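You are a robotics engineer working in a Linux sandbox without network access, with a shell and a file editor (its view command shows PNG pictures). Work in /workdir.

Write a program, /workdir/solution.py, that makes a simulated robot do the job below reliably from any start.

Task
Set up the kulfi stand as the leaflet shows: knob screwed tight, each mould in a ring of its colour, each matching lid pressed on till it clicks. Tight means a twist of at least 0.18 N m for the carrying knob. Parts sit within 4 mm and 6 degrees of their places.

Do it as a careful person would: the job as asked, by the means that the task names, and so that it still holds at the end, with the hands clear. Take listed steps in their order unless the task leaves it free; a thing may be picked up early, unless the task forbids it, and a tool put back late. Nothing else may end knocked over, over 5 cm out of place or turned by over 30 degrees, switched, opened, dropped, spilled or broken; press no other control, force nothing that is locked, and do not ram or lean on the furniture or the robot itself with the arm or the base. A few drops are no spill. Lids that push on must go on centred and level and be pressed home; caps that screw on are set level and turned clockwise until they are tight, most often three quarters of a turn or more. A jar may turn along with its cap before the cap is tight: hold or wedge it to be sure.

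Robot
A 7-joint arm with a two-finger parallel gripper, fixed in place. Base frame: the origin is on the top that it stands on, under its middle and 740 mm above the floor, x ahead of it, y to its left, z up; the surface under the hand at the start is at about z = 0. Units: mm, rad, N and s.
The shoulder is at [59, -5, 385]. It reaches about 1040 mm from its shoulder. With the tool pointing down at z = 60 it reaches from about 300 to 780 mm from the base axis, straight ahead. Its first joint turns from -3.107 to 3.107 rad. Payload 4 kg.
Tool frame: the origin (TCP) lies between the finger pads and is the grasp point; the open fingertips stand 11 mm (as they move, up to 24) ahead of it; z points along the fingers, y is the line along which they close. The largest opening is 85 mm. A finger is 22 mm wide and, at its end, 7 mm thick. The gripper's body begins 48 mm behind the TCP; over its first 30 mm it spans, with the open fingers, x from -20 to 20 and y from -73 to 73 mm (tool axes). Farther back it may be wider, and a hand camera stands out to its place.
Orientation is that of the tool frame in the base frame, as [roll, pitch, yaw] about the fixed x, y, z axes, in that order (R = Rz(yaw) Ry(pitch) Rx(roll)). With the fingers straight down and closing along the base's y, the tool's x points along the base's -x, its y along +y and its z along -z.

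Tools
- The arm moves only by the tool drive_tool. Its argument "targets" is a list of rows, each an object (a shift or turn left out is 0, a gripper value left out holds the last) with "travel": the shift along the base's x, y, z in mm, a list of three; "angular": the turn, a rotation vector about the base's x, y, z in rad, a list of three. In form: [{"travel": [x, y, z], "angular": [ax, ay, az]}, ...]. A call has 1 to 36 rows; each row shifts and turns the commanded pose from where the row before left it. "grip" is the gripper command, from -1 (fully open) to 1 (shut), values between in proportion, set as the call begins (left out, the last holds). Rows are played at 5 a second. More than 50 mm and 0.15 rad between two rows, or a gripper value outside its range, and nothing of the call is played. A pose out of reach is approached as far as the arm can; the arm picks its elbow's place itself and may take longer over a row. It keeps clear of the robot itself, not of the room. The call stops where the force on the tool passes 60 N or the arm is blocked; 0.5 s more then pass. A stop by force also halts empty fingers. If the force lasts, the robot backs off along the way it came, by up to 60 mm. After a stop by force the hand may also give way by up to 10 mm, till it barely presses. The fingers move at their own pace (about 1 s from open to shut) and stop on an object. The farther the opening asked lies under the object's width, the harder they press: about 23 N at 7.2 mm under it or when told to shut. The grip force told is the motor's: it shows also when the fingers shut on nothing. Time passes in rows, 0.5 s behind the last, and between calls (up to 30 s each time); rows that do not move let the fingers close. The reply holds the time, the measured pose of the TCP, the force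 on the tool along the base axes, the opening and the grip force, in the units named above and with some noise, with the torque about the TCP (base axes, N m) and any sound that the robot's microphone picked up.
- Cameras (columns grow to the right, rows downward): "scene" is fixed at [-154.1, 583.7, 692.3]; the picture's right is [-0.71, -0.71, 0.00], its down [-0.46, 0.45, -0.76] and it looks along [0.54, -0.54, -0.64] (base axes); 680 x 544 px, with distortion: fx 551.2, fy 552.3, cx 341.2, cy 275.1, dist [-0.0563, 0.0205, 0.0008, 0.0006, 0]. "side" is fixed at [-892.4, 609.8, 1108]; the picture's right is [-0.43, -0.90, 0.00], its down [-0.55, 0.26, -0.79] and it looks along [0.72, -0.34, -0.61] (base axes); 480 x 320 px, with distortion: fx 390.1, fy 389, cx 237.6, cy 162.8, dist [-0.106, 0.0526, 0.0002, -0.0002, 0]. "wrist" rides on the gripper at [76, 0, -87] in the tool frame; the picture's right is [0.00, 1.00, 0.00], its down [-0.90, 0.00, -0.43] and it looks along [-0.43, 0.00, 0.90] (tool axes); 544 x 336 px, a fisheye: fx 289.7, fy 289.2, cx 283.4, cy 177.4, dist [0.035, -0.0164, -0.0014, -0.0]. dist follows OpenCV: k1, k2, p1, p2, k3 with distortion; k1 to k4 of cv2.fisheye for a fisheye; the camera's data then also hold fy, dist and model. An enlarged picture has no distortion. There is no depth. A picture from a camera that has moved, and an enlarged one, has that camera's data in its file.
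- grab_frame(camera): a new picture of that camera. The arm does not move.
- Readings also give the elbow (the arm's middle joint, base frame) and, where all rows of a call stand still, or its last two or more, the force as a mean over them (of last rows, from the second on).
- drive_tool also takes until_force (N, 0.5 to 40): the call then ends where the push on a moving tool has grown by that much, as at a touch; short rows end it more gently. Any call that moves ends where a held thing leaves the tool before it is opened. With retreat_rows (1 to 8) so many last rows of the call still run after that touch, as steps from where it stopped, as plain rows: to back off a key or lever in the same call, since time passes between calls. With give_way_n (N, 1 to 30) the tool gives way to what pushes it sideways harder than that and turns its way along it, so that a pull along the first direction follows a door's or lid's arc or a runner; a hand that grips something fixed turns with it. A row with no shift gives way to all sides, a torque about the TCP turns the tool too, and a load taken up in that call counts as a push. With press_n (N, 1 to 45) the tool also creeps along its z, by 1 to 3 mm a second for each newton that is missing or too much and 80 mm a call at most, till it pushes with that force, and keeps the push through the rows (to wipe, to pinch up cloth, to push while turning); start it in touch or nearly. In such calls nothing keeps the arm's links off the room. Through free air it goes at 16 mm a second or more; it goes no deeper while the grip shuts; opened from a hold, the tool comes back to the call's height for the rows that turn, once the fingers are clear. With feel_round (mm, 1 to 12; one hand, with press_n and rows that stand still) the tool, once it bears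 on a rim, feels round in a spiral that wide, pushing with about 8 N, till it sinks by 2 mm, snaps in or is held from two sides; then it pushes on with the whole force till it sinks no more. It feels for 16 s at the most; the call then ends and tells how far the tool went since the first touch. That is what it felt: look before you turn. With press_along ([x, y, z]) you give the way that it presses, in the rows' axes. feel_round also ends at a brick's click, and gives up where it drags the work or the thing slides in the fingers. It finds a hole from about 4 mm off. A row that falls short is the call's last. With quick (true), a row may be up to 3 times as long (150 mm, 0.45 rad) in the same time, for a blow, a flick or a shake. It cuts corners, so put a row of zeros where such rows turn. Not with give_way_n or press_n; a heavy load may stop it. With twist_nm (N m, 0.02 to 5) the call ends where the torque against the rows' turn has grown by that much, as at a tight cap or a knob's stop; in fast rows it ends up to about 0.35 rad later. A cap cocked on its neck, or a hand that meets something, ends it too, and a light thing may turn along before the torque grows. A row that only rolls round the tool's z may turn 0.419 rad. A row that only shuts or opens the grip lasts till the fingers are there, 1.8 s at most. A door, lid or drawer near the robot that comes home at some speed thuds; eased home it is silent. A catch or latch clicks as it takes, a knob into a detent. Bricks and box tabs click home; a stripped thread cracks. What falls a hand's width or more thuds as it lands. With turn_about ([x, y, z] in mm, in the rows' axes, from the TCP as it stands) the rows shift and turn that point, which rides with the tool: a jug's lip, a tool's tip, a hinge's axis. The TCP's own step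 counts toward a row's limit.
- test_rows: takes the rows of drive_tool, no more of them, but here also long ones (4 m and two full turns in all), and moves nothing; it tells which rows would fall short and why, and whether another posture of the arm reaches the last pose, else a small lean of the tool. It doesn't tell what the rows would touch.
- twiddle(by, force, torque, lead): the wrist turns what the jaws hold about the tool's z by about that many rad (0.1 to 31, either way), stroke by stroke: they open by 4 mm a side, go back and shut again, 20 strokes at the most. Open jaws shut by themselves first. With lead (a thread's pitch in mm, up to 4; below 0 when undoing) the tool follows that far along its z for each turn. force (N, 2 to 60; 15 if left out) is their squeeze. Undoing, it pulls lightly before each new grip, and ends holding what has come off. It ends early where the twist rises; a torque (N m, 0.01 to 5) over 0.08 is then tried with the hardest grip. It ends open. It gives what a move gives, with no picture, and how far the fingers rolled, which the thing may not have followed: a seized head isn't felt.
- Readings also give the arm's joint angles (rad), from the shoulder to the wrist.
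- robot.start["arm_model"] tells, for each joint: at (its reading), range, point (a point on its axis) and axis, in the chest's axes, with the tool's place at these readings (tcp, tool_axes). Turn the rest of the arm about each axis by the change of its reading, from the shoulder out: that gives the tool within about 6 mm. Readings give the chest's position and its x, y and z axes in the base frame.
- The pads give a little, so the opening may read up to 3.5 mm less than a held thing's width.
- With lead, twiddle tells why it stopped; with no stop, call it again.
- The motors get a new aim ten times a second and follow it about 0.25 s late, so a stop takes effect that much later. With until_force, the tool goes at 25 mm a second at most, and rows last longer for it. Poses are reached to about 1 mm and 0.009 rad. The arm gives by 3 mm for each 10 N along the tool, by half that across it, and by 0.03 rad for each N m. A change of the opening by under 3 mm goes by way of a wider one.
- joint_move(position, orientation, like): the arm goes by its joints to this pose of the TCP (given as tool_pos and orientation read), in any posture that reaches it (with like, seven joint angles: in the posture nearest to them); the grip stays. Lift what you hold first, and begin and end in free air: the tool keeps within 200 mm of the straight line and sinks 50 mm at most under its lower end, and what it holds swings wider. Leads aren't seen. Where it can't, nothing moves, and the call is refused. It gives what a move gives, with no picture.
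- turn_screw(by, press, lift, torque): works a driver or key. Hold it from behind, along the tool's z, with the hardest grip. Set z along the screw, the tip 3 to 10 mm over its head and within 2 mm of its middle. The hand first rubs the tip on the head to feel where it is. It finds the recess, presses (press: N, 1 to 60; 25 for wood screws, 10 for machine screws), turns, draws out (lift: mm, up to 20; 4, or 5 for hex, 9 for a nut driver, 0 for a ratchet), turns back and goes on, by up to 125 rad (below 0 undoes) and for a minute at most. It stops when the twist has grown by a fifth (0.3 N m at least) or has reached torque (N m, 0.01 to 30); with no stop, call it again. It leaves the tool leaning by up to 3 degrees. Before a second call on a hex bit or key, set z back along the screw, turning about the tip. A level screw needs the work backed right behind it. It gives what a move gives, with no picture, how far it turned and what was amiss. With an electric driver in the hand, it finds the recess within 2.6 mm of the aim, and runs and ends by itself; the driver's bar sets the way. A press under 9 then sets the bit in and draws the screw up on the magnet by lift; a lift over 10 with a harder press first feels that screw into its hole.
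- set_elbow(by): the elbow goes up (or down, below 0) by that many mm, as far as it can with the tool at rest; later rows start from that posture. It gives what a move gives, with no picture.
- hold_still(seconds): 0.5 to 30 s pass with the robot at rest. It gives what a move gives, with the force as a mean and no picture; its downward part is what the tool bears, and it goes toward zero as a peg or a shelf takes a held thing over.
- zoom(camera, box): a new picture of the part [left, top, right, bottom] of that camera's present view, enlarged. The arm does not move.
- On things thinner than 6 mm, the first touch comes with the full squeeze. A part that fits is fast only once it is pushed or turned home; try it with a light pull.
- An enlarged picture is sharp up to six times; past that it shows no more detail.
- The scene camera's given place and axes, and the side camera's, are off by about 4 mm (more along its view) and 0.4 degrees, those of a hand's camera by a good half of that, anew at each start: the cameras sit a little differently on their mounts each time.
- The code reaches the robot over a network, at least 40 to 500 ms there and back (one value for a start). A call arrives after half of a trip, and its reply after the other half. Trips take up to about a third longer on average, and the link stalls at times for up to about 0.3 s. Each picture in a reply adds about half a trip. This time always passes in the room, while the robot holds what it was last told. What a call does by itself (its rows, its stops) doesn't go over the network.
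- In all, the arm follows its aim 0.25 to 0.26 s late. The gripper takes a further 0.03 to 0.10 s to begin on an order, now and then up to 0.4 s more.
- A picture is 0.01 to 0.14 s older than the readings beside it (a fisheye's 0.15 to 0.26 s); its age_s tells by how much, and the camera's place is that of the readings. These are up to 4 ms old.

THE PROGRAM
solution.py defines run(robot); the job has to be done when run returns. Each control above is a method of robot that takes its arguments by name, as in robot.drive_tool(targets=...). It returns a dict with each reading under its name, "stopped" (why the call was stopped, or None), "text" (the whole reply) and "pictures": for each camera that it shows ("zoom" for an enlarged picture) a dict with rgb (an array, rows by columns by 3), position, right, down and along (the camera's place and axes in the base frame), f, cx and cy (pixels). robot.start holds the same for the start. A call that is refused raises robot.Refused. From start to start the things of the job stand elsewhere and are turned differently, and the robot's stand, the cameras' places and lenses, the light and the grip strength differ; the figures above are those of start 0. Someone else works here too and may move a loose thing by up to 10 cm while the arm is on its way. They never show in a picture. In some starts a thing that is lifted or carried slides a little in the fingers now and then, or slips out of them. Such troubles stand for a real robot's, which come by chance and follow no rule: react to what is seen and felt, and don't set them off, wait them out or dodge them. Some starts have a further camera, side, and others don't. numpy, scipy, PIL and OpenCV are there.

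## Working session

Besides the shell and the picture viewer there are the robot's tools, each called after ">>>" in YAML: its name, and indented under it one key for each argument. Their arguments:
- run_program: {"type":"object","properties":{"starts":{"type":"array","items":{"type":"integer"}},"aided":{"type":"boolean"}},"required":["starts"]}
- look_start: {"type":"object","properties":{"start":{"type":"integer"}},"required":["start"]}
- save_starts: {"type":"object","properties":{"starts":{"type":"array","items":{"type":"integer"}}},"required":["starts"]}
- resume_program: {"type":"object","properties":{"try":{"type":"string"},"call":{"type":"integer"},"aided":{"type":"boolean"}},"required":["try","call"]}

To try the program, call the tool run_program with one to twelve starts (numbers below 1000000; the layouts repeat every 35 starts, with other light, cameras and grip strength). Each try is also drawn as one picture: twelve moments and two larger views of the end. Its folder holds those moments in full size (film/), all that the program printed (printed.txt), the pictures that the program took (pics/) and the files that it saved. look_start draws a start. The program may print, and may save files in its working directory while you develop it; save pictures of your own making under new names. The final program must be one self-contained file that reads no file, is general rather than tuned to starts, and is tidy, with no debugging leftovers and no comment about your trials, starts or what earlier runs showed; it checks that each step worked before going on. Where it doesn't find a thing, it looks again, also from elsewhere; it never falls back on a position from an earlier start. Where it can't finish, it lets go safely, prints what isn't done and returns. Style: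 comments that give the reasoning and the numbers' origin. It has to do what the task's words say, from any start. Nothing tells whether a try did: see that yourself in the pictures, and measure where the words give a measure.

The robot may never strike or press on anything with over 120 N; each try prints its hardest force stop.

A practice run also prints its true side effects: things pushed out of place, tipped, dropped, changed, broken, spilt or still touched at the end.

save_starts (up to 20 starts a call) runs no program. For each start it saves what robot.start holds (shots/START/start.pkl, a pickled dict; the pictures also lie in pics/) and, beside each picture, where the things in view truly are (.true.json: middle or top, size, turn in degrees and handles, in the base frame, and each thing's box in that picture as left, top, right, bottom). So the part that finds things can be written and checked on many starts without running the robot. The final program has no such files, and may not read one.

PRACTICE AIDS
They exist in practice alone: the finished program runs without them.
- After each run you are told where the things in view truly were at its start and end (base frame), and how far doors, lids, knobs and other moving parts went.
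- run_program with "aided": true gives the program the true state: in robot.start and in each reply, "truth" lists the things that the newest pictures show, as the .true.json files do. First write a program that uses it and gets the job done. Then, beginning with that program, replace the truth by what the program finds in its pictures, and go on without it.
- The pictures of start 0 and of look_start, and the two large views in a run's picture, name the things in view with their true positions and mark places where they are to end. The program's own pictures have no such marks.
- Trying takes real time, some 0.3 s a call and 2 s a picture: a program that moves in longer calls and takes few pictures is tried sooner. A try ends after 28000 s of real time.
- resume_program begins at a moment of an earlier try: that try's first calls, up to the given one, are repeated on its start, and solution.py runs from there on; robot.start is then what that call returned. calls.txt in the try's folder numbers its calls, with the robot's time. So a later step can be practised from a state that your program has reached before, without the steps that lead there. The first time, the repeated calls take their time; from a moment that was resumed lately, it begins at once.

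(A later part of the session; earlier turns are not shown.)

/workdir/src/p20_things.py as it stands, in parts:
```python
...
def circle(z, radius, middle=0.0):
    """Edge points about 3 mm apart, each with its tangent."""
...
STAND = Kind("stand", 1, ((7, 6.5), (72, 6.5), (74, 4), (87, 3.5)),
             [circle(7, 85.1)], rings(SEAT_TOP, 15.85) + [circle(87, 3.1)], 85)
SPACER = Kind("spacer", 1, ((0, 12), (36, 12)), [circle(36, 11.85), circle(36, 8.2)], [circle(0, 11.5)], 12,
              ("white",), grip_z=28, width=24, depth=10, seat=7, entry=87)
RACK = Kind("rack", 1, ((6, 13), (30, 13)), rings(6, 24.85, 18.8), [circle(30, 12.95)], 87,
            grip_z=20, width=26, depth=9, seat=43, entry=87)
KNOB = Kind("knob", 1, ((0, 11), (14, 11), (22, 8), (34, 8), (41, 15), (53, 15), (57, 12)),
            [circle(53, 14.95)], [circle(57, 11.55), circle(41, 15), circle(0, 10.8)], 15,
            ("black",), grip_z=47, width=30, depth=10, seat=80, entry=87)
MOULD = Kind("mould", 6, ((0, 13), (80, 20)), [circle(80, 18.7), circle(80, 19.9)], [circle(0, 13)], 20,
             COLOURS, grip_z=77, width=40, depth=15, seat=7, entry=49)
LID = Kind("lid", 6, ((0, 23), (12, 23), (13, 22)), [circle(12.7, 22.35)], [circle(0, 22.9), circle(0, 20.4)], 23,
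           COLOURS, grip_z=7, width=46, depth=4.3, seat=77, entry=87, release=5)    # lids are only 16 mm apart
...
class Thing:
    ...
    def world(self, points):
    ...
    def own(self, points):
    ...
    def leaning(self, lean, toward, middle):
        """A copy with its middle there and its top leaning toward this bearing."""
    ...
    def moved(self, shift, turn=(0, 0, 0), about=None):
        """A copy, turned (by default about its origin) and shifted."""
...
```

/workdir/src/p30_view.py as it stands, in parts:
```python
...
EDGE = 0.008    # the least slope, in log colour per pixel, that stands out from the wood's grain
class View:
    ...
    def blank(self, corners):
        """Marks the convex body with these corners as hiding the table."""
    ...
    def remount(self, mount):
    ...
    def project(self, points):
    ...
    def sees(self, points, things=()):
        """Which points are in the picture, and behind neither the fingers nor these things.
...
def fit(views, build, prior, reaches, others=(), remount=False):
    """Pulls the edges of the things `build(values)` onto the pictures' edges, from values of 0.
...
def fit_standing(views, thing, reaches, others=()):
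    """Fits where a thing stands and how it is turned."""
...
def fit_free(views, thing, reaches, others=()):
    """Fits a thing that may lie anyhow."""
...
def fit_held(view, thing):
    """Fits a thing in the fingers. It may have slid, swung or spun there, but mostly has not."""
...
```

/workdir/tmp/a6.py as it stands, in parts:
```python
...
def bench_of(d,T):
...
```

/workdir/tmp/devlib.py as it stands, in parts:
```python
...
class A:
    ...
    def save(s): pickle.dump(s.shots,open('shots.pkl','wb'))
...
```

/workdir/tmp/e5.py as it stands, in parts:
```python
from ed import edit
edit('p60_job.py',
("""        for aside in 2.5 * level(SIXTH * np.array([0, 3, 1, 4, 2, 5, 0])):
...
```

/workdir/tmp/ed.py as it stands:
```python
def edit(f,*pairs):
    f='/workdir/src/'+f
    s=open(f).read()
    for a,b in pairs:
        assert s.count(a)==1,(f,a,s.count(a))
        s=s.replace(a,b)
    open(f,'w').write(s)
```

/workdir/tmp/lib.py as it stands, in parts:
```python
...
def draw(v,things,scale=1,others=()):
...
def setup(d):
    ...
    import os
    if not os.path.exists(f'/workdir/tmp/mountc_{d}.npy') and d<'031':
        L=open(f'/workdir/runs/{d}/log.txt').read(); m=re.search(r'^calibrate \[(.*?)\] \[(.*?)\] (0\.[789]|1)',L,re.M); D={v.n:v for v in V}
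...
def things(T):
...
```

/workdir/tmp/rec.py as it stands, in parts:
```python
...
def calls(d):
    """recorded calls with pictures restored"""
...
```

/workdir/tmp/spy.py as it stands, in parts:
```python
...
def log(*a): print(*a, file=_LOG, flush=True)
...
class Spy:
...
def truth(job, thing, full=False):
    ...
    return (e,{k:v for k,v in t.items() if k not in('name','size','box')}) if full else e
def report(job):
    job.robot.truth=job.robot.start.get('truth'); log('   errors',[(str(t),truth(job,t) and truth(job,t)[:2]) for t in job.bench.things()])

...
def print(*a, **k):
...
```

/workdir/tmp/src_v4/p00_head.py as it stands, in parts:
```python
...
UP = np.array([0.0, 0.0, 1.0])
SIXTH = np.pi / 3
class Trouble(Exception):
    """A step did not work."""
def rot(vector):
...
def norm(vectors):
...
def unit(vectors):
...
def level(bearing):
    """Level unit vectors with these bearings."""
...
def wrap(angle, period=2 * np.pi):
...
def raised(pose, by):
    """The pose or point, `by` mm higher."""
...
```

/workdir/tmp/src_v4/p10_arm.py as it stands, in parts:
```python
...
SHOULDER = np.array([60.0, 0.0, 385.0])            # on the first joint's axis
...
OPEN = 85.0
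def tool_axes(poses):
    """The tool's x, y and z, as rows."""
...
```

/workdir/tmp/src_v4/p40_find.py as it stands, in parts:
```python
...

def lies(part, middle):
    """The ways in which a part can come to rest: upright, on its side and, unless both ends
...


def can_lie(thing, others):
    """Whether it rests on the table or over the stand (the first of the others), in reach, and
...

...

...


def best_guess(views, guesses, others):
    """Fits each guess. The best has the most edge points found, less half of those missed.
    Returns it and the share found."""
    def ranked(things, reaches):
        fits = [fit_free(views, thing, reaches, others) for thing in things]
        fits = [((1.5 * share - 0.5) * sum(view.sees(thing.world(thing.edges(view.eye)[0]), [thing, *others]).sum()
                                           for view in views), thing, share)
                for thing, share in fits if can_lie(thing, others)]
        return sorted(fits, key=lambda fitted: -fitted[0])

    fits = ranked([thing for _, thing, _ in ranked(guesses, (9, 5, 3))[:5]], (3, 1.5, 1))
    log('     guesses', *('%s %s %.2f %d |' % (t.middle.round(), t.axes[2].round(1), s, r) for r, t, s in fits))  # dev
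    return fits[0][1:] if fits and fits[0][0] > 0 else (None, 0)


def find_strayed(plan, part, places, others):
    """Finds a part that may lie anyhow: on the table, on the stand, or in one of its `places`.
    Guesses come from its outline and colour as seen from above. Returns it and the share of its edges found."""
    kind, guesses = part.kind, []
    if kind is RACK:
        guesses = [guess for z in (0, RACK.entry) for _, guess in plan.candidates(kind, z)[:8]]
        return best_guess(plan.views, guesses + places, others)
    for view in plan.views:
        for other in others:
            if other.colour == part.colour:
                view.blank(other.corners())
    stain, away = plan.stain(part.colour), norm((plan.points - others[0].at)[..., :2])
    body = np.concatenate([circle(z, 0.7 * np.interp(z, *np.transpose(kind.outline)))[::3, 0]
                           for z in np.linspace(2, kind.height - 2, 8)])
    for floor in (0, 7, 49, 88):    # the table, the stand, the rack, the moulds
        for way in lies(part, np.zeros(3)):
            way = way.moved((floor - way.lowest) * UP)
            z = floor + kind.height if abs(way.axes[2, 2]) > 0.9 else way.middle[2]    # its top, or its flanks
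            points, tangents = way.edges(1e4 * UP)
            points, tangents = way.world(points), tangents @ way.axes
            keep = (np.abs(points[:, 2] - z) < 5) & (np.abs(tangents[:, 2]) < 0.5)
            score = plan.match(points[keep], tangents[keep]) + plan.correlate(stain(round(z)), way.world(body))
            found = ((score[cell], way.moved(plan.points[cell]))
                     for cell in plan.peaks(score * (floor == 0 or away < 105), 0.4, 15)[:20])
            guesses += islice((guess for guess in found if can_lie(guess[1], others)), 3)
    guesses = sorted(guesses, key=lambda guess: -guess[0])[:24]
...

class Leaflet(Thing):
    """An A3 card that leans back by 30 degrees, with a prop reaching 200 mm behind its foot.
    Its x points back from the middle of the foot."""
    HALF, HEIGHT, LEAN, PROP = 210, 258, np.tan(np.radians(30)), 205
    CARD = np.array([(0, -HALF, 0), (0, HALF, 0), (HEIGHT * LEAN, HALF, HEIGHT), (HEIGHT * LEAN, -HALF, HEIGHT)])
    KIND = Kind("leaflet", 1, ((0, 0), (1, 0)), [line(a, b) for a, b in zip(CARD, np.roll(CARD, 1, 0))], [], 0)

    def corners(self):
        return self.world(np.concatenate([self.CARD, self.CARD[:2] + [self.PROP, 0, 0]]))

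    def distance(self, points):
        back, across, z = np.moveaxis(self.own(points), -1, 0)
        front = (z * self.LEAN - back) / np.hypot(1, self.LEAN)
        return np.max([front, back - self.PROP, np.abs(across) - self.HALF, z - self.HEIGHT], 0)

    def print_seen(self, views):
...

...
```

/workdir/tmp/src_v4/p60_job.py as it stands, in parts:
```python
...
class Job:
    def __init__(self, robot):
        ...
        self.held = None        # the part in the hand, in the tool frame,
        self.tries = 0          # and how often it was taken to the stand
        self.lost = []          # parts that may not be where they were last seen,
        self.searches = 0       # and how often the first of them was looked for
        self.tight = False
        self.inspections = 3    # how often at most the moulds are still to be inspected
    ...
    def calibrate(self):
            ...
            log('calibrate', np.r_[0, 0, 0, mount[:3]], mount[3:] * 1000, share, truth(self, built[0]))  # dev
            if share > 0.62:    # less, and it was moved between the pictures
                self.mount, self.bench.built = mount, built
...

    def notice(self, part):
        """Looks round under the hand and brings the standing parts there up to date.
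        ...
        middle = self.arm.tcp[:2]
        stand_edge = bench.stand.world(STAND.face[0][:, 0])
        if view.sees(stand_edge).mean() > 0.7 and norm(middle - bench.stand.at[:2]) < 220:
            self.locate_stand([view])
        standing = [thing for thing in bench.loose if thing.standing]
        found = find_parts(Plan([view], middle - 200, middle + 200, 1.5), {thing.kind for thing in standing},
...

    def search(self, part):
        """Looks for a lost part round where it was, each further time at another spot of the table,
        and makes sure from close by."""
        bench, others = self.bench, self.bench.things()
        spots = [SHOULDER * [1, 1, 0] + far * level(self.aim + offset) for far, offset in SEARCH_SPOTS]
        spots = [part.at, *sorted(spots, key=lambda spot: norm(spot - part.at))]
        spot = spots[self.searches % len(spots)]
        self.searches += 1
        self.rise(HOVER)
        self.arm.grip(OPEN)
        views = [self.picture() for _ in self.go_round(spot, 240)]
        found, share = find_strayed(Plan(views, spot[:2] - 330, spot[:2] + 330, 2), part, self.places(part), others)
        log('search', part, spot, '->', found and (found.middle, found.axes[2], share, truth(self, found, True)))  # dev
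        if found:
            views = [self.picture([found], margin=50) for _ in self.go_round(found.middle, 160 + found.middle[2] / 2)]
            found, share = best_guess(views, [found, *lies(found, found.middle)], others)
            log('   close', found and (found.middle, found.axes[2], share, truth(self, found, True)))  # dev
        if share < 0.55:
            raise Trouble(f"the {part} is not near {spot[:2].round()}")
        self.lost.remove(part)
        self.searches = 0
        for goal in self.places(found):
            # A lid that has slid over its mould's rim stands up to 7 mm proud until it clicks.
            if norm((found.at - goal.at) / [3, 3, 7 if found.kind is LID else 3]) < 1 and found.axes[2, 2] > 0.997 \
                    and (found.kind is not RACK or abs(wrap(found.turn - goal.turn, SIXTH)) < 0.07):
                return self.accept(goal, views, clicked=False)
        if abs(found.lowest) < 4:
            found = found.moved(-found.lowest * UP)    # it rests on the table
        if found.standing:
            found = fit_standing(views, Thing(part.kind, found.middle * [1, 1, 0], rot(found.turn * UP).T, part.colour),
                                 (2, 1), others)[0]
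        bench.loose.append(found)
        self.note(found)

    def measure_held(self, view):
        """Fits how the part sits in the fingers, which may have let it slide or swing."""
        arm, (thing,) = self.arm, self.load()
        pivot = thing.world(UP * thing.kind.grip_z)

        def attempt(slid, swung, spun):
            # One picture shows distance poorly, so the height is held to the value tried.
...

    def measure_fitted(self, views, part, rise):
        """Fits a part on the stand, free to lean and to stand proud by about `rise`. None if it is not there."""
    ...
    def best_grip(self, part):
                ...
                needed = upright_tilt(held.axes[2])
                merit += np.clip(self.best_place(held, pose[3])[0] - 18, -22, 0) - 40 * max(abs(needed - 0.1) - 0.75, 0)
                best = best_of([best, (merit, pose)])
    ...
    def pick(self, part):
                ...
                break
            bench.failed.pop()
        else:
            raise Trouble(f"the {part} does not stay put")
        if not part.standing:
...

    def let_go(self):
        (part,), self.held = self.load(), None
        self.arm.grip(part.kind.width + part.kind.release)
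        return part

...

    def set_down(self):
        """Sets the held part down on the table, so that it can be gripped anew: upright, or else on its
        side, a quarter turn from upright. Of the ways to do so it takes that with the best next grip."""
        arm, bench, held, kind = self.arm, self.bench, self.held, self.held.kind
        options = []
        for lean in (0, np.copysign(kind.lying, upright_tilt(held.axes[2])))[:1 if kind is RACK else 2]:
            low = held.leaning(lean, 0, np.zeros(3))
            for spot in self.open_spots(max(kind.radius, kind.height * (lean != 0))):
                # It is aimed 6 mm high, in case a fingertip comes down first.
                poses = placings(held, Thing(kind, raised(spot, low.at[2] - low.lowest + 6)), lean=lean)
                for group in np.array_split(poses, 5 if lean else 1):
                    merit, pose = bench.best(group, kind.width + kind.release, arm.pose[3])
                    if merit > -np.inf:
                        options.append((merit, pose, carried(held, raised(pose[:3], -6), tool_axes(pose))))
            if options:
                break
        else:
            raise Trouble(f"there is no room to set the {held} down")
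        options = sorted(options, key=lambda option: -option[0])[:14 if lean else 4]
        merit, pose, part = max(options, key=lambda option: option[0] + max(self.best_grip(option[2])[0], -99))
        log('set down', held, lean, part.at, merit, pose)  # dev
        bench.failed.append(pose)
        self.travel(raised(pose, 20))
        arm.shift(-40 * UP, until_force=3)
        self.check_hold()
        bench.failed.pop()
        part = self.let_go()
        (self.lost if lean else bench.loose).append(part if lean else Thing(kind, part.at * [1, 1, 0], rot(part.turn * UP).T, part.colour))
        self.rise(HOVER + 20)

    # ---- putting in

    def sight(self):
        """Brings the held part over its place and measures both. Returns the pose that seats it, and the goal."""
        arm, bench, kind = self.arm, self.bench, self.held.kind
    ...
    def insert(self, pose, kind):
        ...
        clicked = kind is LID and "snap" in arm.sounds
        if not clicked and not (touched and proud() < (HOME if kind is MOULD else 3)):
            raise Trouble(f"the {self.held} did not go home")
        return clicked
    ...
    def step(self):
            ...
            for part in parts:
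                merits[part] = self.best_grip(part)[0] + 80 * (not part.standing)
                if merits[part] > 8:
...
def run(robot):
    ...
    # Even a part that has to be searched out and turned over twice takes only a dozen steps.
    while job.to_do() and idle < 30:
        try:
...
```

View /workdir/tmp/v.png

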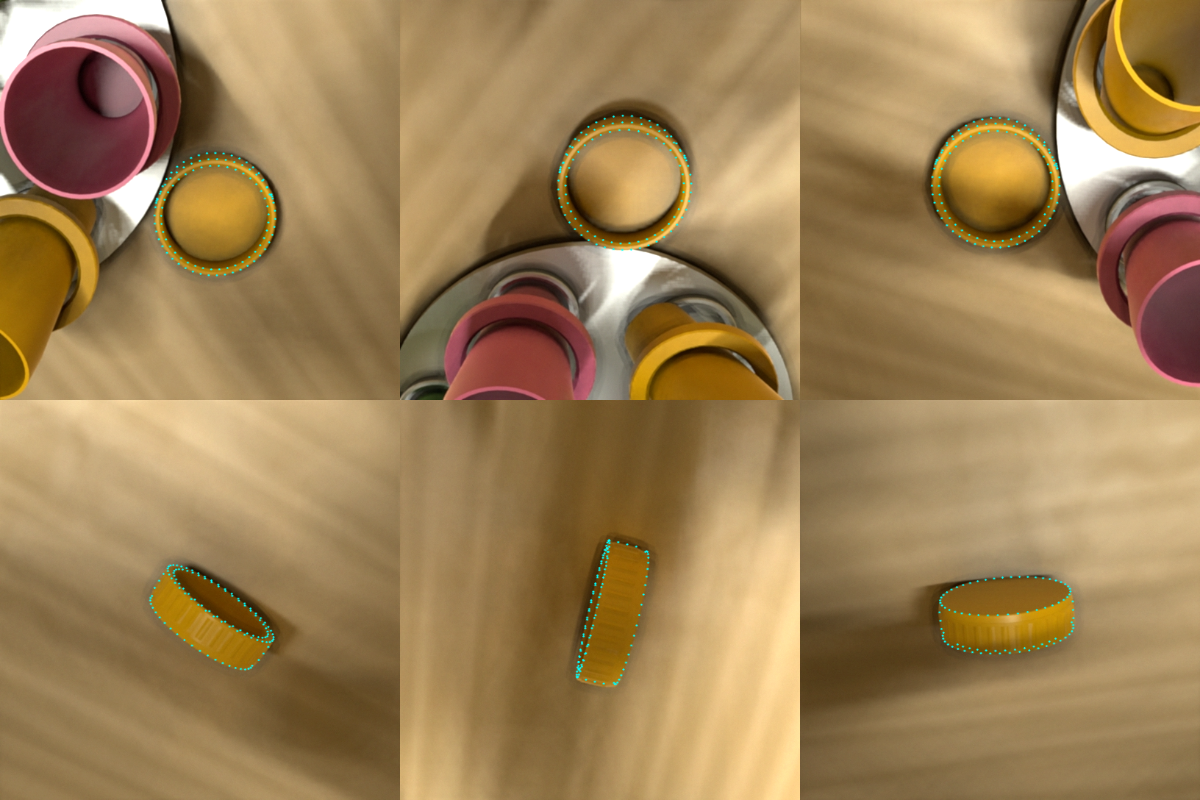

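```bash
cd /workdir/tmp && python3 - <<'E'
from ed import edit
import re
s=open('../src/p40_find.py').read()
a=s.index('def lies(part, middle)'); b=s.index('def can_lie')
s=s[:a]+'''def lies(part):
    """The ways in which a part can rest where it is: upright, on its side and, unless both ends
    are alike, on its head. The rack is too wide to turn over."""
    ways = [(0, 0)] + [(part.kind.lying, k * np.pi / 6) for k in range(12)] + [(np.pi, 0)] * (part.kind is not SPACER)
    ways = [part] if part.kind is RACK else [part.leaning(lean, toward, part.middle) for lean, toward in ways]
    return [way.moved((part.lowest - way.lowest) * UP) for way in ways]


'''+s[b:]
a=s.index('def best_guess('); b=s.index('class Leaflet')
s=s[:a]+'''def best_guess(views, guesses, others):
    """Fits each guess. The best has the most edge points found, less half of those missed.
    Returns it and the share found."""
    def ranked(things, reaches):
        fits = [fit_free(views, thing, reaches, others) for thing in things]
        return sorted(((thing, share) for thing, share in fits if can_lie(thing, others)), key=lambda fitted: -worth(*fitted))

    def worth(thing, share):
        return (1.5 * share - 0.5) * sum(view.sees(thing.world(thing.edges(view.eye)[0]), [thing, *others]).sum()
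                                         for view in views)

    fits = ranked([thing for thing, _ in ranked(guesses, (9, 5, 3))[:5]], (3, 1.5, 1))
    if not fits:
        return None, 0
    # Coarse steps mix up edges that lie close together, so the best spot is tried afresh with fine ones.
    best = fits[0][0]
    fits = ranked([best, best.moved(0, np.pi * best.axes[0], best.middle), *lies(best)], (2, 1.5, 1)) or fits
    log('     guesses', *('%s %s %.2f %d |' % (t.middle.round(), t.axes[2].round(1), s, worth(t, s)) for t, s in fits[:4]))  # dev
    return fits[0]


def find_strayed(plan, part, others):
    """Guesses, best first, at a part that may lie anyhow on the table or on the stand, from its
    outline and colour as seen from above."""
    kind = part.kind
    guesses = [guess for z in (0, RACK.seat, RACK.entry) for guess in plan.candidates(kind, z)[:8]] if kind is RACK else []
    for view in plan.views:
        for other in others:
            if other.colour == part.colour:
                view.blank(other.corners())
    stain, away = plan.stain(part.colour), norm((plan.points - others[0].at)[..., :2])
    body = np.concatenate([circle(z, 0.7 * np.interp(z, *np.transpose(kind.outline)))[::3, 0]
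                           for z in np.linspace(2, kind.height - 2, 8)])
    for floor in (0, 7, 49, 88) * (kind is not RACK):    # the table, the stand, the rack, the moulds
        for way in lies(Thing(kind, floor * UP, colour=part.colour)):
            z = floor + kind.height if abs(way.axes[2, 2]) > 0.9 else way.middle[2]    # its top, or its flanks
            points, tangents = way.edges(1e4 * UP)
            points, tangents = way.world(points), tangents @ way.axes
            keep = (np.abs(points[:, 2] - z) < 5) & (np.abs(tangents[:, 2]) < 0.5)
            score = plan.match(points[keep], tangents[keep]) + plan.correlate(stain(round(z)), way.world(body))
            # Outline and colour each give up to 1; a part in plain sight has over 1.2.
            found = ((score[cell], way.moved(plan.points[cell]))
                     for cell in plan.peaks(score * (floor == 0 or away < 105), 0.7, 15)[:20])
            guesses += islice((guess for guess in found if can_lie(guess[1], others)), 4)
    guesses.sort(key=lambda guess: -guess[0])
    log('     stained', *('%s %.2f |' % (g.middle.round(), s) for k, (s, g) in enumerate(guesses) if all(norm((g.middle - h.middle)[:2]) > 20 for _, h in guesses[:k])))  # dev
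    return [guess for _, guess in guesses]


'''+s[b:]
open('../src/p40_find.py','w').write(s)

s=open('../src/p60_job.py').read()
a=s.index('    def search(self, part)'); b=s.index('    def measure_fitted')
s=s[:a]+'''    def search(self, part):
        """Looks for a lost part round where it was, each further time at another spot of the table,
        and tries the best guesses from close by."""
        spots = [SHOULDER * [1, 1, 0] + far * level(self.aim + offset) for far, offset in SEARCH_SPOTS]
        spots = [part.at, *sorted(spots, key=lambda spot: norm(spot - part.at))]
        spot = spots[self.searches % len(spots)]
        if spot is spots[0]:
            self.refuted = []
        self.searches += 1
        self.rise(HOVER)
        self.arm.grip(OPEN)
        views = [self.picture() for _ in self.go_round(spot, 240)]
        self.check_stand(views)
        others = self.bench.things()
        dump('search', part, spot, others, self.places(part))  # dev
        guesses = [goal for goal in self.places(part) if fit_free(views, goal, (3, 1.5), others)[1] > 0.6]
        guesses += find_strayed(Plan(views, spot[:2] - 330, spot[:2] + 330, 2), part, others)
        log('search', part, spot)  # dev
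        for _ in range(3):
            guesses = [g for g in guesses if all(norm((g.middle - wrong)[:2]) > 20 for wrong in self.refuted)]
            if not guesses:
                break
            middle = guesses[0].middle
            near = [guess for guess in guesses if norm((guess.middle - middle)[:2]) < 20][:12]
            views = [self.picture(near[:1], margin=50) for _ in self.go_round(middle, 160 + middle[2] / 2)]
            found, share = best_guess(views, near + lies(near[0]), others)
            log('   close', middle, found and (found.middle, found.axes[2], '%.2f' % share, truth(self, found, True)))  # dev
            if share > 0.62:    # a false guess among the stand's many edges gets up to 0.55
                self.lost.remove(part)
                self.searches = 0
                return self.regain(found, views)
            self.refuted.append(middle)
        raise Trouble(f"the {part} is not near {spot[:2].round()}")

    def regain(self, part, views):
        """Takes up a part that has been found again, in its place or loose."""
        kind = part.kind
        for goal in self.places(part):
            # A lid that has slid over its mould's rim stands up to 7 mm proud until it clicks.
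            if norm((part.at - goal.at) / [3, 3, 7 if kind is LID else 3]) < 1 and part.axes[2, 2] > 0.997 \\
                    and (kind is not RACK or abs(wrap(part.turn - goal.turn, SIXTH)) < 0.07):
                return self.accept(goal, views, clicked=False)
        if abs(part.lowest) < 4:
            part = part.moved(-part.lowest * UP)    # it rests on the table
        if part.standing:
            part = Thing(kind, part.middle * [1, 1, 0], rot(part.turn * UP).T, part.colour)
            part = fit_standing(views, part, (2, 1), self.bench.things())[0]
        self.bench.loose.append(part)
        self.note(part)

    def measure_held(self, view):
        """Finds how the part sits in the fingers. A poor fit is believed only after a new grip."""
        arm, (thing,) = self.arm, self.load()
        found, share = fit_held(view, thing)
        log('   held', found, 'moved', (found.at - thing.at) @ arm.axes.T, 'axis', found.axes[2] @ arm.axes.T - self.held.axes[2], '%.2f' % share, 'err', truth(self, found))  # dev
        # A lid has so few edges that those of the stand behind it can make up 0.7 of them.
        if share < (0.45 if self.regripped else 0.8 if thing.kind is LID else 0.58):
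            raise Trouble(f"the {thing} is not to be made out in the hand")
        self.held = replace(found, at=(found.at - arm.tcp) @ arm.axes.T, axes=found.axes @ arm.axes.T)

'''+s[b:]
a=s.index('    def set_down(self)'); b=s.index('    # ---- putting in')
s=s[:a]+'''    def set_down(self):
        """Sets the held part down on the table, to be gripped anew, as nearly upright as the hand can
        turn it. Of the ways to do so it takes that with the best next grip."""
        arm, bench, held, kind = self.arm, self.bench, self.held, self.held.kind
        # Let go at under 1.1 rad, a lid falls upright; up to 1.6 it stays on its edge.
        leans = {RACK: [0], LID: [0, 0.5, 0.8, 1, 1.2, 1.4, np.pi]}.get(kind, [0, kind.lying, np.pi])
        options = []
        # It is aimed a little high, in case the hand comes down on the table first.
        for lean, high in product(np.copysign(leans, upright_tilt(held.axes[2])), (6, 14)):
            low = held.leaning(lean, 0, np.zeros(3))
            for spot in self.open_spots(max(kind.radius, kind.height * (lean != 0))):
                poses = placings(held, Thing(kind, raised(spot, low.at[2] - low.lowest + high)), lean=lean)
                for group in np.array_split(poses, 5 if lean else 1):
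                    merit, pose = bench.best(group, kind.width + APPROACH, arm.pose[3])
                    if merit > -np.inf:
                        options.append((merit, pose, carried(held, raised(pose[:3], -high), tool_axes(pose))))
            if options:
                break
        else:
            raise Trouble(f"there is no room to set the {held} down")
        options = sorted(options, key=lambda option: -option[0])[:14 if lean else 4]
        merit, pose, part = max(options, key=lambda option: option[0] + max(self.best_grip(option[2])[0], -199))
        log('set down', held, lean, high, part.at, merit, pose)  # dev
        bench.failed.append(pose)
        self.travel(raised(pose, 20))
        body_height = (arm.tcp + BODY @ arm.axes)[:, 2].min()
        arm.shift(-min(45, body_height - 3) * UP, until_force=3)
        self.check_hold()
        bench.failed.pop()
        self.lost.append(self.let_go(APPROACH))    # it may tip or roll
        self.regripped = True
        self.rise(HOVER + 20)

'''+s[b:]
open('../src/p60_job.py','w').write(s)
edit('p60_job.py',
('''        self.tries = 0          # and how often it was taken to the stand
''','''        self.tries = 0          # how often it was taken to the stand,
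        self.regripped = False  # and whether it has had to be set down
'''),
('''        self.searches = 0       # and how often the first of them was looked for
''','''        self.searches = 0       # how often the first of them was looked for,
        self.refuted = []       # and where it only seemed to be
'''),
('''    def notice(self, part):''','''    def check_stand(self, views):
        """Brings the stand up to date, if any of these pictures shows it from near by."""
        stand = self.bench.stand
        views = [view for view in views if view.sees(stand.world(STAND.face[0][:, 0])).mean() > 0.7
                 and norm((view.hand[0] - stand.at)[:2]) < 220]
        if views:
            self.locate_stand(views)

    def notice(self, part):'''),
('''        stand_edge = bench.stand.world(STAND.face[0][:, 0])
        if view.sees(stand_edge).mean() > 0.7 and norm(middle - bench.stand.at[:2]) < 220:
            self.locate_stand([view])
''','''        self.check_stand([view])
'''),
('''    def let_go(self):
        (part,), self.held = self.load(), None
        self.arm.grip(part.kind.width + part.kind.release)
''','''    def let_go(self, wider=None):
        (part,), self.held = self.load(), None
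        self.arm.grip(part.kind.width + (wider or part.kind.release))
'''),
("- 40 * max(abs(needed - 0.1) - 0.75, 0)","- 70 * max(abs(needed - 0.1) - 0.75, 0)"),
("self.best_grip(part)[0] + 80 * (not part.standing)","self.best_grip(part)[0] + 200 * (not part.standing)"),
("if share > 0.62:    # less, and it was moved between the pictures","if share > 0.75:    # less, and it was moved between the pictures"),
('''        if not clicked and not (touched and proud() < (HOME if kind is MOULD else 3)):
''','''        if not clicked and not (touched and -3 < proud() < (HOME if kind is MOULD else 3)):
'''),
('''        bench.failed.pop()
        if kind is KNOB:''','''        bench.failed.pop()
        self.regripped = False
        if kind is KNOB:'''),
("idle < 30","idle < 80"),
)
s=open('spy.py').read()
s=s.replace("def report(job):","""def dump(name, *a):
    def enc(x):
        if isinstance(x, Thing): return ('T', x.kind.name, x.at, x.axes, x.colour)
        return [enc(y) for y in x] if isinstance(x, list) else x
    with open('dump.pkl', 'ab') as f: _pickle.dump((name, Spy.last.n, [enc(x) for x in a]), f)
def report(job):""")
open('spy.py','w').write(s)
E
cat > a27.py <<'E'
# lid vs bare-mould discrimination in single views, and leaflet accuracy
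import sys,os; sys.path.insert(0,'/workdir/tmp')
from a6 import *
A=[];B=[]
def mf(views,part,others,rise):
    play=.04 if part.kind is MOULD else .015
    return fit(views,lambda v:[part.moved(v[:3],[v[3],v[4],0])],[.8,.8,rise,play,play],(3,2,1.5,1,.7),others)[1]
for d in open('l.txt').read().split()[::2]:
    V,T=setup(d); L=open(f'/workdir/runs/{d}/log.txt').read()
    for m in re.finditer(r'^   done \w+ lid',L,re.M):
        v=V[int(re.findall(r'^#(\d+) zoom',L[:m.start()],re.M)[-1])]; T=[t for t in things(v.truth) if t.kind is not RACK]
        for mo in T:
            if mo.kind is not MOULD or mo.at[2]<4 or norm((mo.at-v.hand[0])[:2])>70: continue
            lid=[t for t in T if t.kind is LID and norm((t.at-mo.at)[:2])<6]; O=[t for t in T if t not in lid]
            l=Thing(LID,np.r_[mo.at[:2],77.])
            (A if lid else B).append((mf([v],l,O,2.5),mf([v],mo,[t for t in O if t is not mo],.1)))
for n,x in (('lid on',A),('bare',B)):
    x=np.array(x); print(n,len(x),'lid',np.percentile(x[:,0],[0,5,50,95,100]),'mould',np.percentile(x[:,1],[0,5,50,95,100]),'diff',np.percentile(x[:,0]-x[:,1],[0,2,50,98,100]))
E
python3 a27.py; cd ..; python3 - <<'E'
import sys; sys.path.insert(0,'/workdir/tmp')
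from a6 import *
import glob,os
for d in open('tmp/l.txt').read().split():
    C=calls(d); t=[t for c in C for t in c[2].get('truth') or [] if t['name']=='leaflet']
    if t: print(d,len(t),t[0],t[-1]['centre'],re.search(r'^leaflet .*?\] \S+',open(f'runs/{d}/log.txt').read(),re.M)[0])
E
```

```text
lid on 117 lid [0.63 0.77 0.88 0.97 1.  ] mould [0.11 0.28 0.45 0.59 0.83] diff [0.04 0.18 0.43 0.7  0.74]
bare 62 lid [0.2  0.25 0.35 0.47 0.56] mould [0.44 0.6  0.79 0.89 0.95] diff [-0.6  -0.59 -0.42 -0.02  0.11]
030_start33 95 {'name': 'leaflet', 'centre': [569.0, 234.0, 133.0], 'size': [420.0, 193.0, 265.0], 'yaw': -45.0, 'tilt': 0, 'foot_top_z': [0.0, 265.0]} [569.0, 234.0, 133.0] leaflet [505.35 165.21   0.  ] 45.20254625767961
```

```bash
cd /workdir/tmp && cat > a28.py <<'E'
import sys,os; sys.path.insert(0,'/workdir/tmp')
from a6 import *
from PIL import Image
d=sys.argv[1]; V,T=setup(d); b=bench_of(d,T); L=b.leaflet; mount=np.load(f'mountc_{d}.npy')
W,_=views(d,('wrist',),mount)
from scipy.optimize import least_squares
def card(x):
    z0,z1,b0,b1,h=x[3:8]+[0,258,0,149,210]
    return np.array([(b0,-h,z0),(b0,h,z0),(b1,h,z1),(b1,-h,z1)])
def pts(x):
    c=card(x); P=np.concatenate([np.linspace(a,b,40)[2:-2] for a,b in zip(c,np.roll(c,1,0))]); Tn=np.repeat(unit(np.roll(c,1,0)-c),36,0)
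    l=L.moved([x[0],x[1],0],x[2]/100*UP); return l.world(P),Tn@l.axes
x=np.zeros(8)
for reach in (10,8,6,4,3,3):
    P,Tn=pts(x); M=[]
    for v in W:
        k=v.sees(P)&(norm(P-v.eye)<520)
        if k.sum()>8: M.append((v,k,*v.match(P[k],Tn[k],np.zeros(k.sum(),bool),reach)))
    r=least_squares(lambda x:np.r_[np.concatenate([((v.project(pts(x)[0][k])-f)*nr).sum(1)/sc*(sl>EDGE*2) for v,k,f,nr,sl,sc in M]),x*.02,x[5]*10],x,loss='cauchy',f_scale=reach*.3); x=r.x
print(d,len(M),'shift(own)',(np.r_[x[:2],0]@L.axes.T)[:2],'turn deg %.2f'%np.degrees(x[2]/100),'z0,z1,b0,b1,h',x[3:],'inl',np.mean(abs(r.fun)<1).round(2))
if len(sys.argv)>2:
    ims=[]
    for v,k,*_ in sorted(M,key=lambda m:-m[1].sum())[:4]:
        im=cv2.resize(np.clip(v.rgb*(150/np.percentile(v.rgb,70)),0,255).astype(np.uint8),None,fx=1.5,fy=1.5,interpolation=cv2.INTER_CUBIC)
        for u in v.project(pts(x)[0][k]): cv2.circle(im,tuple(int(a) for a in np.round(((u+.5)*1.5-.5)*16)),12,(255,0,0),-1,cv2.LINE_AA,4)
        ims.append(im)
    Image.fromarray(np.vstack([np.hstack(ims[:2]),np.hstack(ims[2:4])])).save('v.png')
E
for d in 030_start33 030_start2 030_start24 029_start4 030_start12 030_start26; do python3 a28.py $d; done; python3 a28.py 029_start19 1
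```

```text
030_start33 11 shift(own) [-3.95  2.31] turn deg 0.02 z0,z1,b0,b1,h [ 5.6   6.94 -0.    1.65 -0.14] inl 0.99
030_start2 11 shift(own) [-2.38  2.79] turn deg 0.12 z0,z1,b0,b1,h [ 5.42  7.92 -0.    0.5   0.  ] inl 0.89
030_start24 13 shift(own) [-0.78 -0.58] turn deg -0.54 z0,z1,b0,b1,h [ 4.77  7.51 -0.    2.12  0.55] inl 0.8
029_start4 13 shift(own) [ 0.09 -0.48] turn deg -0.00 z0,z1,b0,b1,h [ 5.54  6.92 -0.    1.83  0.41] inl 0.93
030_start12 10 shift(own) [-1.97 -2.83] turn deg -0.21 z0,z1,b0,b1,h [ 4.9   0.67 -0.   -1.32 -0.17] inl 0.98
030_start26 11 shift(own) [-1.07  1.03] turn deg 0.21 z0,z1,b0,b1,h [ 5.69  8.16 -0.    0.79 -0.64] inl 0.85
029_start19 36 shift(own) [-4.56  2.56] turn deg -0.08 z0,z1,b0,b1,h [ 5.51  8.62 -0.    3.28  0.24] inl 0.92
```

View /workdir/tmp/v.png

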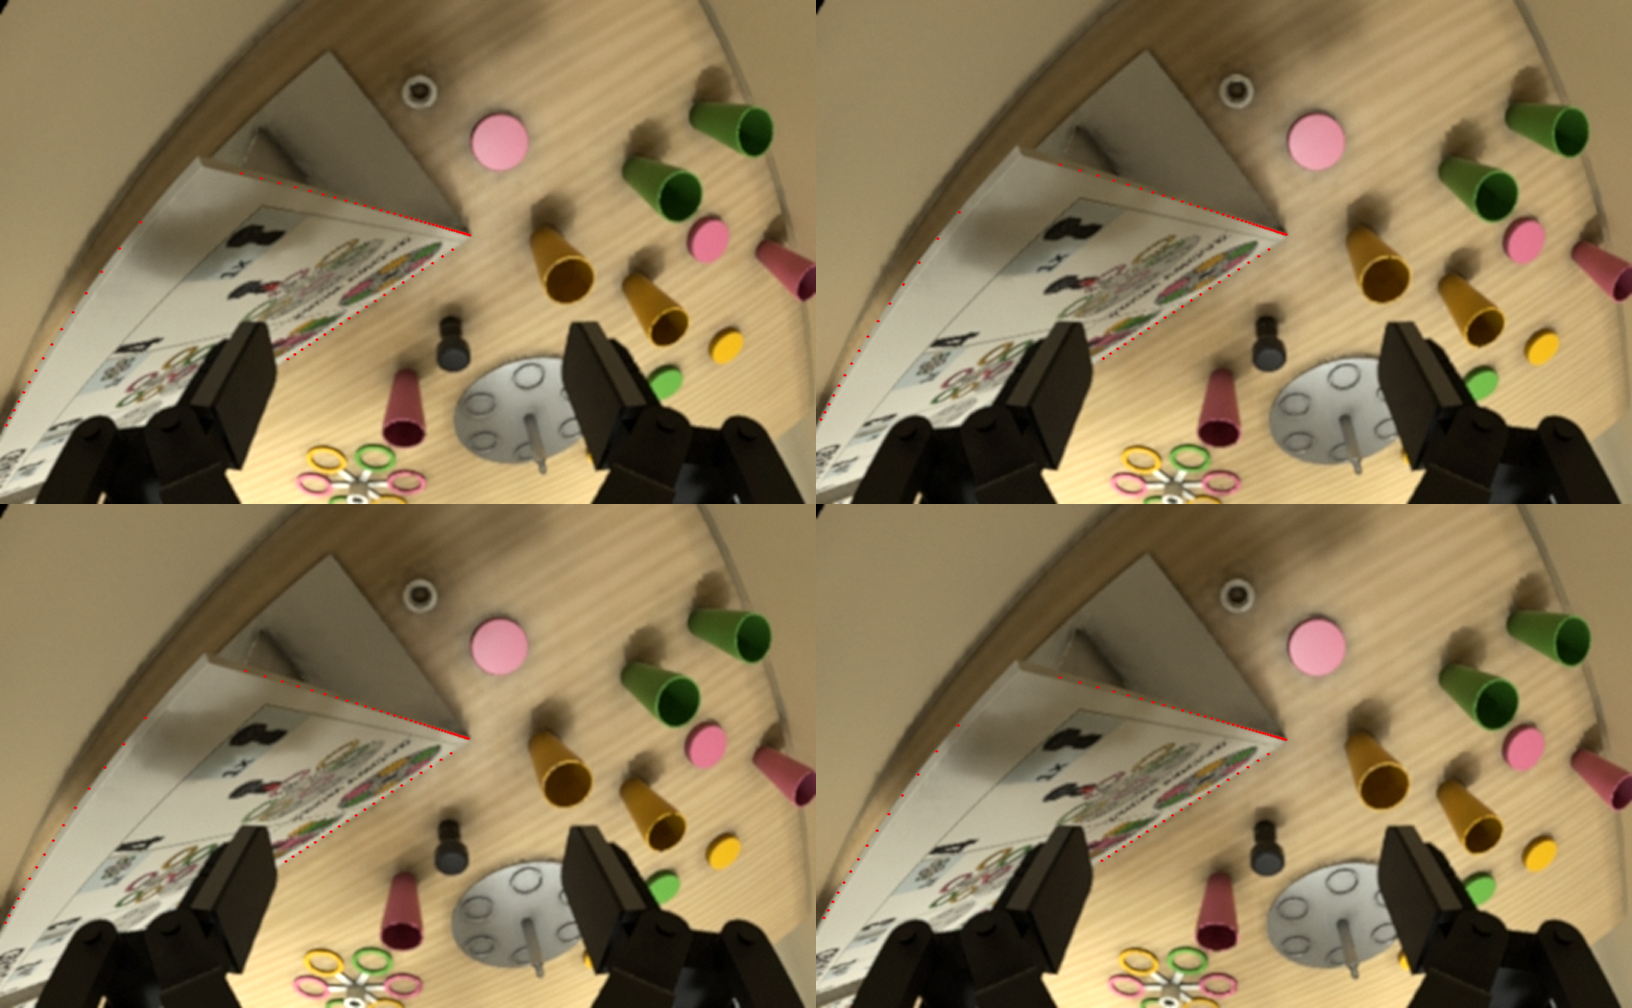

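```bash
cd /workdir/tmp && python3 - <<'E'
from ed import edit
edit('p40_find.py',
('''    """An A3 card that leans back by 30 degrees, with a prop reaching 200 mm behind its foot.
    Its x points back from the middle of the foot."""
    HALF, HEIGHT, LEAN, PROP = 210, 258, np.tan(np.radians(30)), 205
    CARD = np.array([(0, -HALF, 0), (0, HALF, 0), (HEIGHT * LEAN, HALF, HEIGHT), (HEIGHT * LEAN, -HALF, HEIGHT)])
''','''    """An A3 card that leans back by 30 degrees on two struts, over a flat base.
    Its x points back from the middle of the card's foot."""
    HALF, FOOT, HEIGHT, LEAN, BASE = 210, 5.5, 265, np.tan(np.radians(30)), 195
    CARD = np.array([(0, -HALF, FOOT), (0, HALF, FOOT), (150, HALF, HEIGHT), (150, -HALF, HEIGHT)])
'''),
("self.CARD[:2] + [self.PROP, 0, 0]","self.CARD[:2] + [self.BASE, 0, 0]"),
('''        front = (z * self.LEAN - back) / np.hypot(1, self.LEAN)
        return np.max([front, back - self.PROP, np.abs(across) - self.HALF, z - self.HEIGHT], 0)
''','''        front = ((z - self.FOOT) * self.LEAN - back) / np.hypot(1, self.LEAN)
        hollow = np.min([-front - 14, z - self.FOOT, np.abs(across) - 150], 0)    # behind it, outside the struts
        return np.max([front, back - self.BASE, np.abs(across) - self.HALF, z - self.HEIGHT, hollow], 0)
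'''))
E
cat > a29.py <<'E'
import sys,os; sys.path.insert(0,'/workdir/tmp')
from a6 import *
class FakeArm: pose=np.array([400,0,200,0,0.])
def job_of(b):
    j=Job.__new__(Job); j.bench=b; j.arm=FakeArm(); j.ring_colours=[]; return j
if __name__=='__main__':
 for d in sys.argv[1:]:
  V,T=setup(d); b=bench_of(d,T); mount=np.load(f'mountc_{d}.npy'); W,_=views(d,('wrist',),np.zeros(6)); W=W[:12]
  t0=time.time(); L=find_leaflet(Plan(W[:9],(-400,-1000),(1200,1000),4))
  for v in W: v.remount(mount)
  L1,s1=fit_standing(W,L,(6,4,2.5))
  for v in W: v.blank(L.corners())
  L2,s2=fit_standing(W,L,(6,4,2.5))
  print(d,*['%s %.2f |'%(b.leaflet.own(l.at)[:2],np.degrees(l.turn-b.leaflet.turn)) for l in (L,L1,L2)],'%.2f %.2f'%(s1,s2))
  if d.endswith('19'):
    b.leaflet=L2; sp=[t for t in b.loose if t.kind is SPACER][0]; sp.colour='white'; print(L2.own(sp.at)); m,p=job_of(b).best_grip(sp); print(m,p)
    if p is not None: print([b.clearance(raised(p,z)[None],hand_points(42),sp) for z in (0,25,70,100)], posture(p)[2])
E
python3 a29.py 030_start33 030_start2 030_start24 029_start4 030_start12 030_start26 029_start19
```

```text
030_start33 [-1.2   0.28] 0.06 | [-3.68  2.38] 0.03 | [-3.48  2.26] 0.05 | 0.98 1.00
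030_start2 [-2.82  1.21] 0.15 | [-2.45  2.62] 0.12 | [-1.64  0.71] 0.98 | 0.92 0.94
030_start24 [-1.96 -0.15] -0.31 | [-0.91 -0.05] -0.65 | [-0.58 -0.11] -0.57 | 0.83 0.86
029_start4 [-0.74 -0.06] 0.03 | [-0.02 -0.36] -0.04 | [ 0.07 -1.96] 0.45 | 0.93 0.99
030_start12 [-2.16 -1.53] -0.09 | [-2.   -3.43] -0.06 | [-2.03 -3.7 ] 0.02 | 0.93 1.00
030_start26 [-2.47 -1.5 ] -0.02 | [-0.87  0.64] 0.22 | [-0.39  0.52] 0.27 | 0.94 0.92
029_start19 [-2.24 -0.91] -0.82 | [-3.9  -4.28] -0.37 | [ 0.52 -6.45] 1.04 | 0.73 0.57
[ 114.31 -239.74    0.  ]
-inf None
```

```bash
cd /workdir/tmp && cat > a30.py <<'E'
import sys,os; sys.path.insert(0,'/workdir/tmp')
from a29 import *
from PIL import Image
d='029_start19'; V,T=setup(d); b=bench_of(d,T); mount=np.load(f'mountc_{d}.npy'); W,_=views(d,('wrist',),mount)
L0=b.leaflet.moved(np.array([-4.5,2.5,0])@b.leaflet.axes)
for ws,nm in ((W[:12],'12'),(W[12:15],'search3'),(W[:15],'15'),(W,'all')):
  for r in ((6,4,2.5),(12,8,5,3,2),(3,2)):
    for st in (b.leaflet,L0):
      l,s=fit_standing(ws,st,r); print(nm,r,b.leaflet.own(l.at)[:2],'%.2f %.2f'%(np.degrees(l.turn-b.leaflet.turn),s),l.own(np.array([791,98,0.]))[:2],end=' || ')
    print()
l,s=fit_standing(W[:12],b.leaflet,(6,4,2.5))
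ims=[draw(v,[l]) for v in W[:12]]
Image.fromarray(np.vstack([np.hstack(ims[k:k+3]) for k in range(0,12,3)])).save('v.png')
E
python3 a30.py
```

```text
12 (6, 4, 2.5) [-3.79  3.43] -0.35 0.88 [ 124.45 -246.74] || 12 (6, 4, 2.5) [-3.79  3.43] -0.35 0.88 [ 124.45 -246.74] || 
12 (12, 8, 5, 3, 2) [-3.79  3.42] -0.35 0.88 [ 124.47 -246.73] || 12 (12, 8, 5, 3, 2) [-3.79  3.42] -0.35 0.88 [ 124.47 -246.73] || 
12 (3, 2) [2.5  1.76] -0.56 0.41 [ 119.08 -244.67] || 12 (3, 2) [-3.79  3.41] -0.35 0.88 [ 124.47 -246.72] || 
search3 (6, 4, 2.5) [-0.54  3.34] -0.76 0.45 [ 122.99 -245.79] || search3 (6, 4, 2.5) [-4.48  2.13] 0.10 0.88 [ 123.24 -246.4 ] || 
search3 (12, 8, 5, 3, 2) [-0.52  3.31] -0.77 0.47 [ 122.99 -245.75] || search3 (12, 8, 5, 3, 2) [-4.5   2.14] 0.09 0.89 [ 123.27 -246.4 ] || 
search3 (3, 2) [-0.49  3.12] -0.73 0.46 [ 122.81 -245.64] || search3 (3, 2) [-4.5   2.14] 0.09 0.88 [ 123.27 -246.4 ] || 
15 (6, 4, 2.5) [-3.93  2.56] -0.11 0.85 [ 123.56 -246.39] || 15 (6, 4, 2.5) [-3.93  2.55] -0.11 0.86 [ 123.56 -246.39] || 
15 (12, 8, 5, 3, 2) [-3.93  2.55] -0.10 0.85 [ 123.55 -246.39] || 15 (12, 8, 5, 3, 2) [-3.93  2.55] -0.10 0.85 [ 123.55 -246.39] || 
15 (3, 2) [1.1  3.76] -1.17 0.37 [ 123.1  -245.37] || 15 (3, 2) [-4.01  2.5 ] -0.08 0.86 [ 123.53 -246.39] || 
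all (6, 4, 2.5) [-0.71  3.43] -0.76 0.42 [ 123.16 -245.88] || all (6, 4, 2.5) [-4.47  2.15] 0.07 0.85 [ 123.32 -246.37] || 
all (12, 8, 5, 3, 2) [-4.49  2.15] 0.08 0.86 [ 123.33 -246.37] || all (12, 8, 5, 3, 2) [-4.49  2.15] 0.08 0.86 [ 123.33 -246.38] || 
all (3, 2) [-0.58  3.23] -0.74 0.43 [ 122.95 -245.72] || all (3, 2) [-4.49  2.15] 0.08 0.86 [ 123.33 -246.38] || 
```

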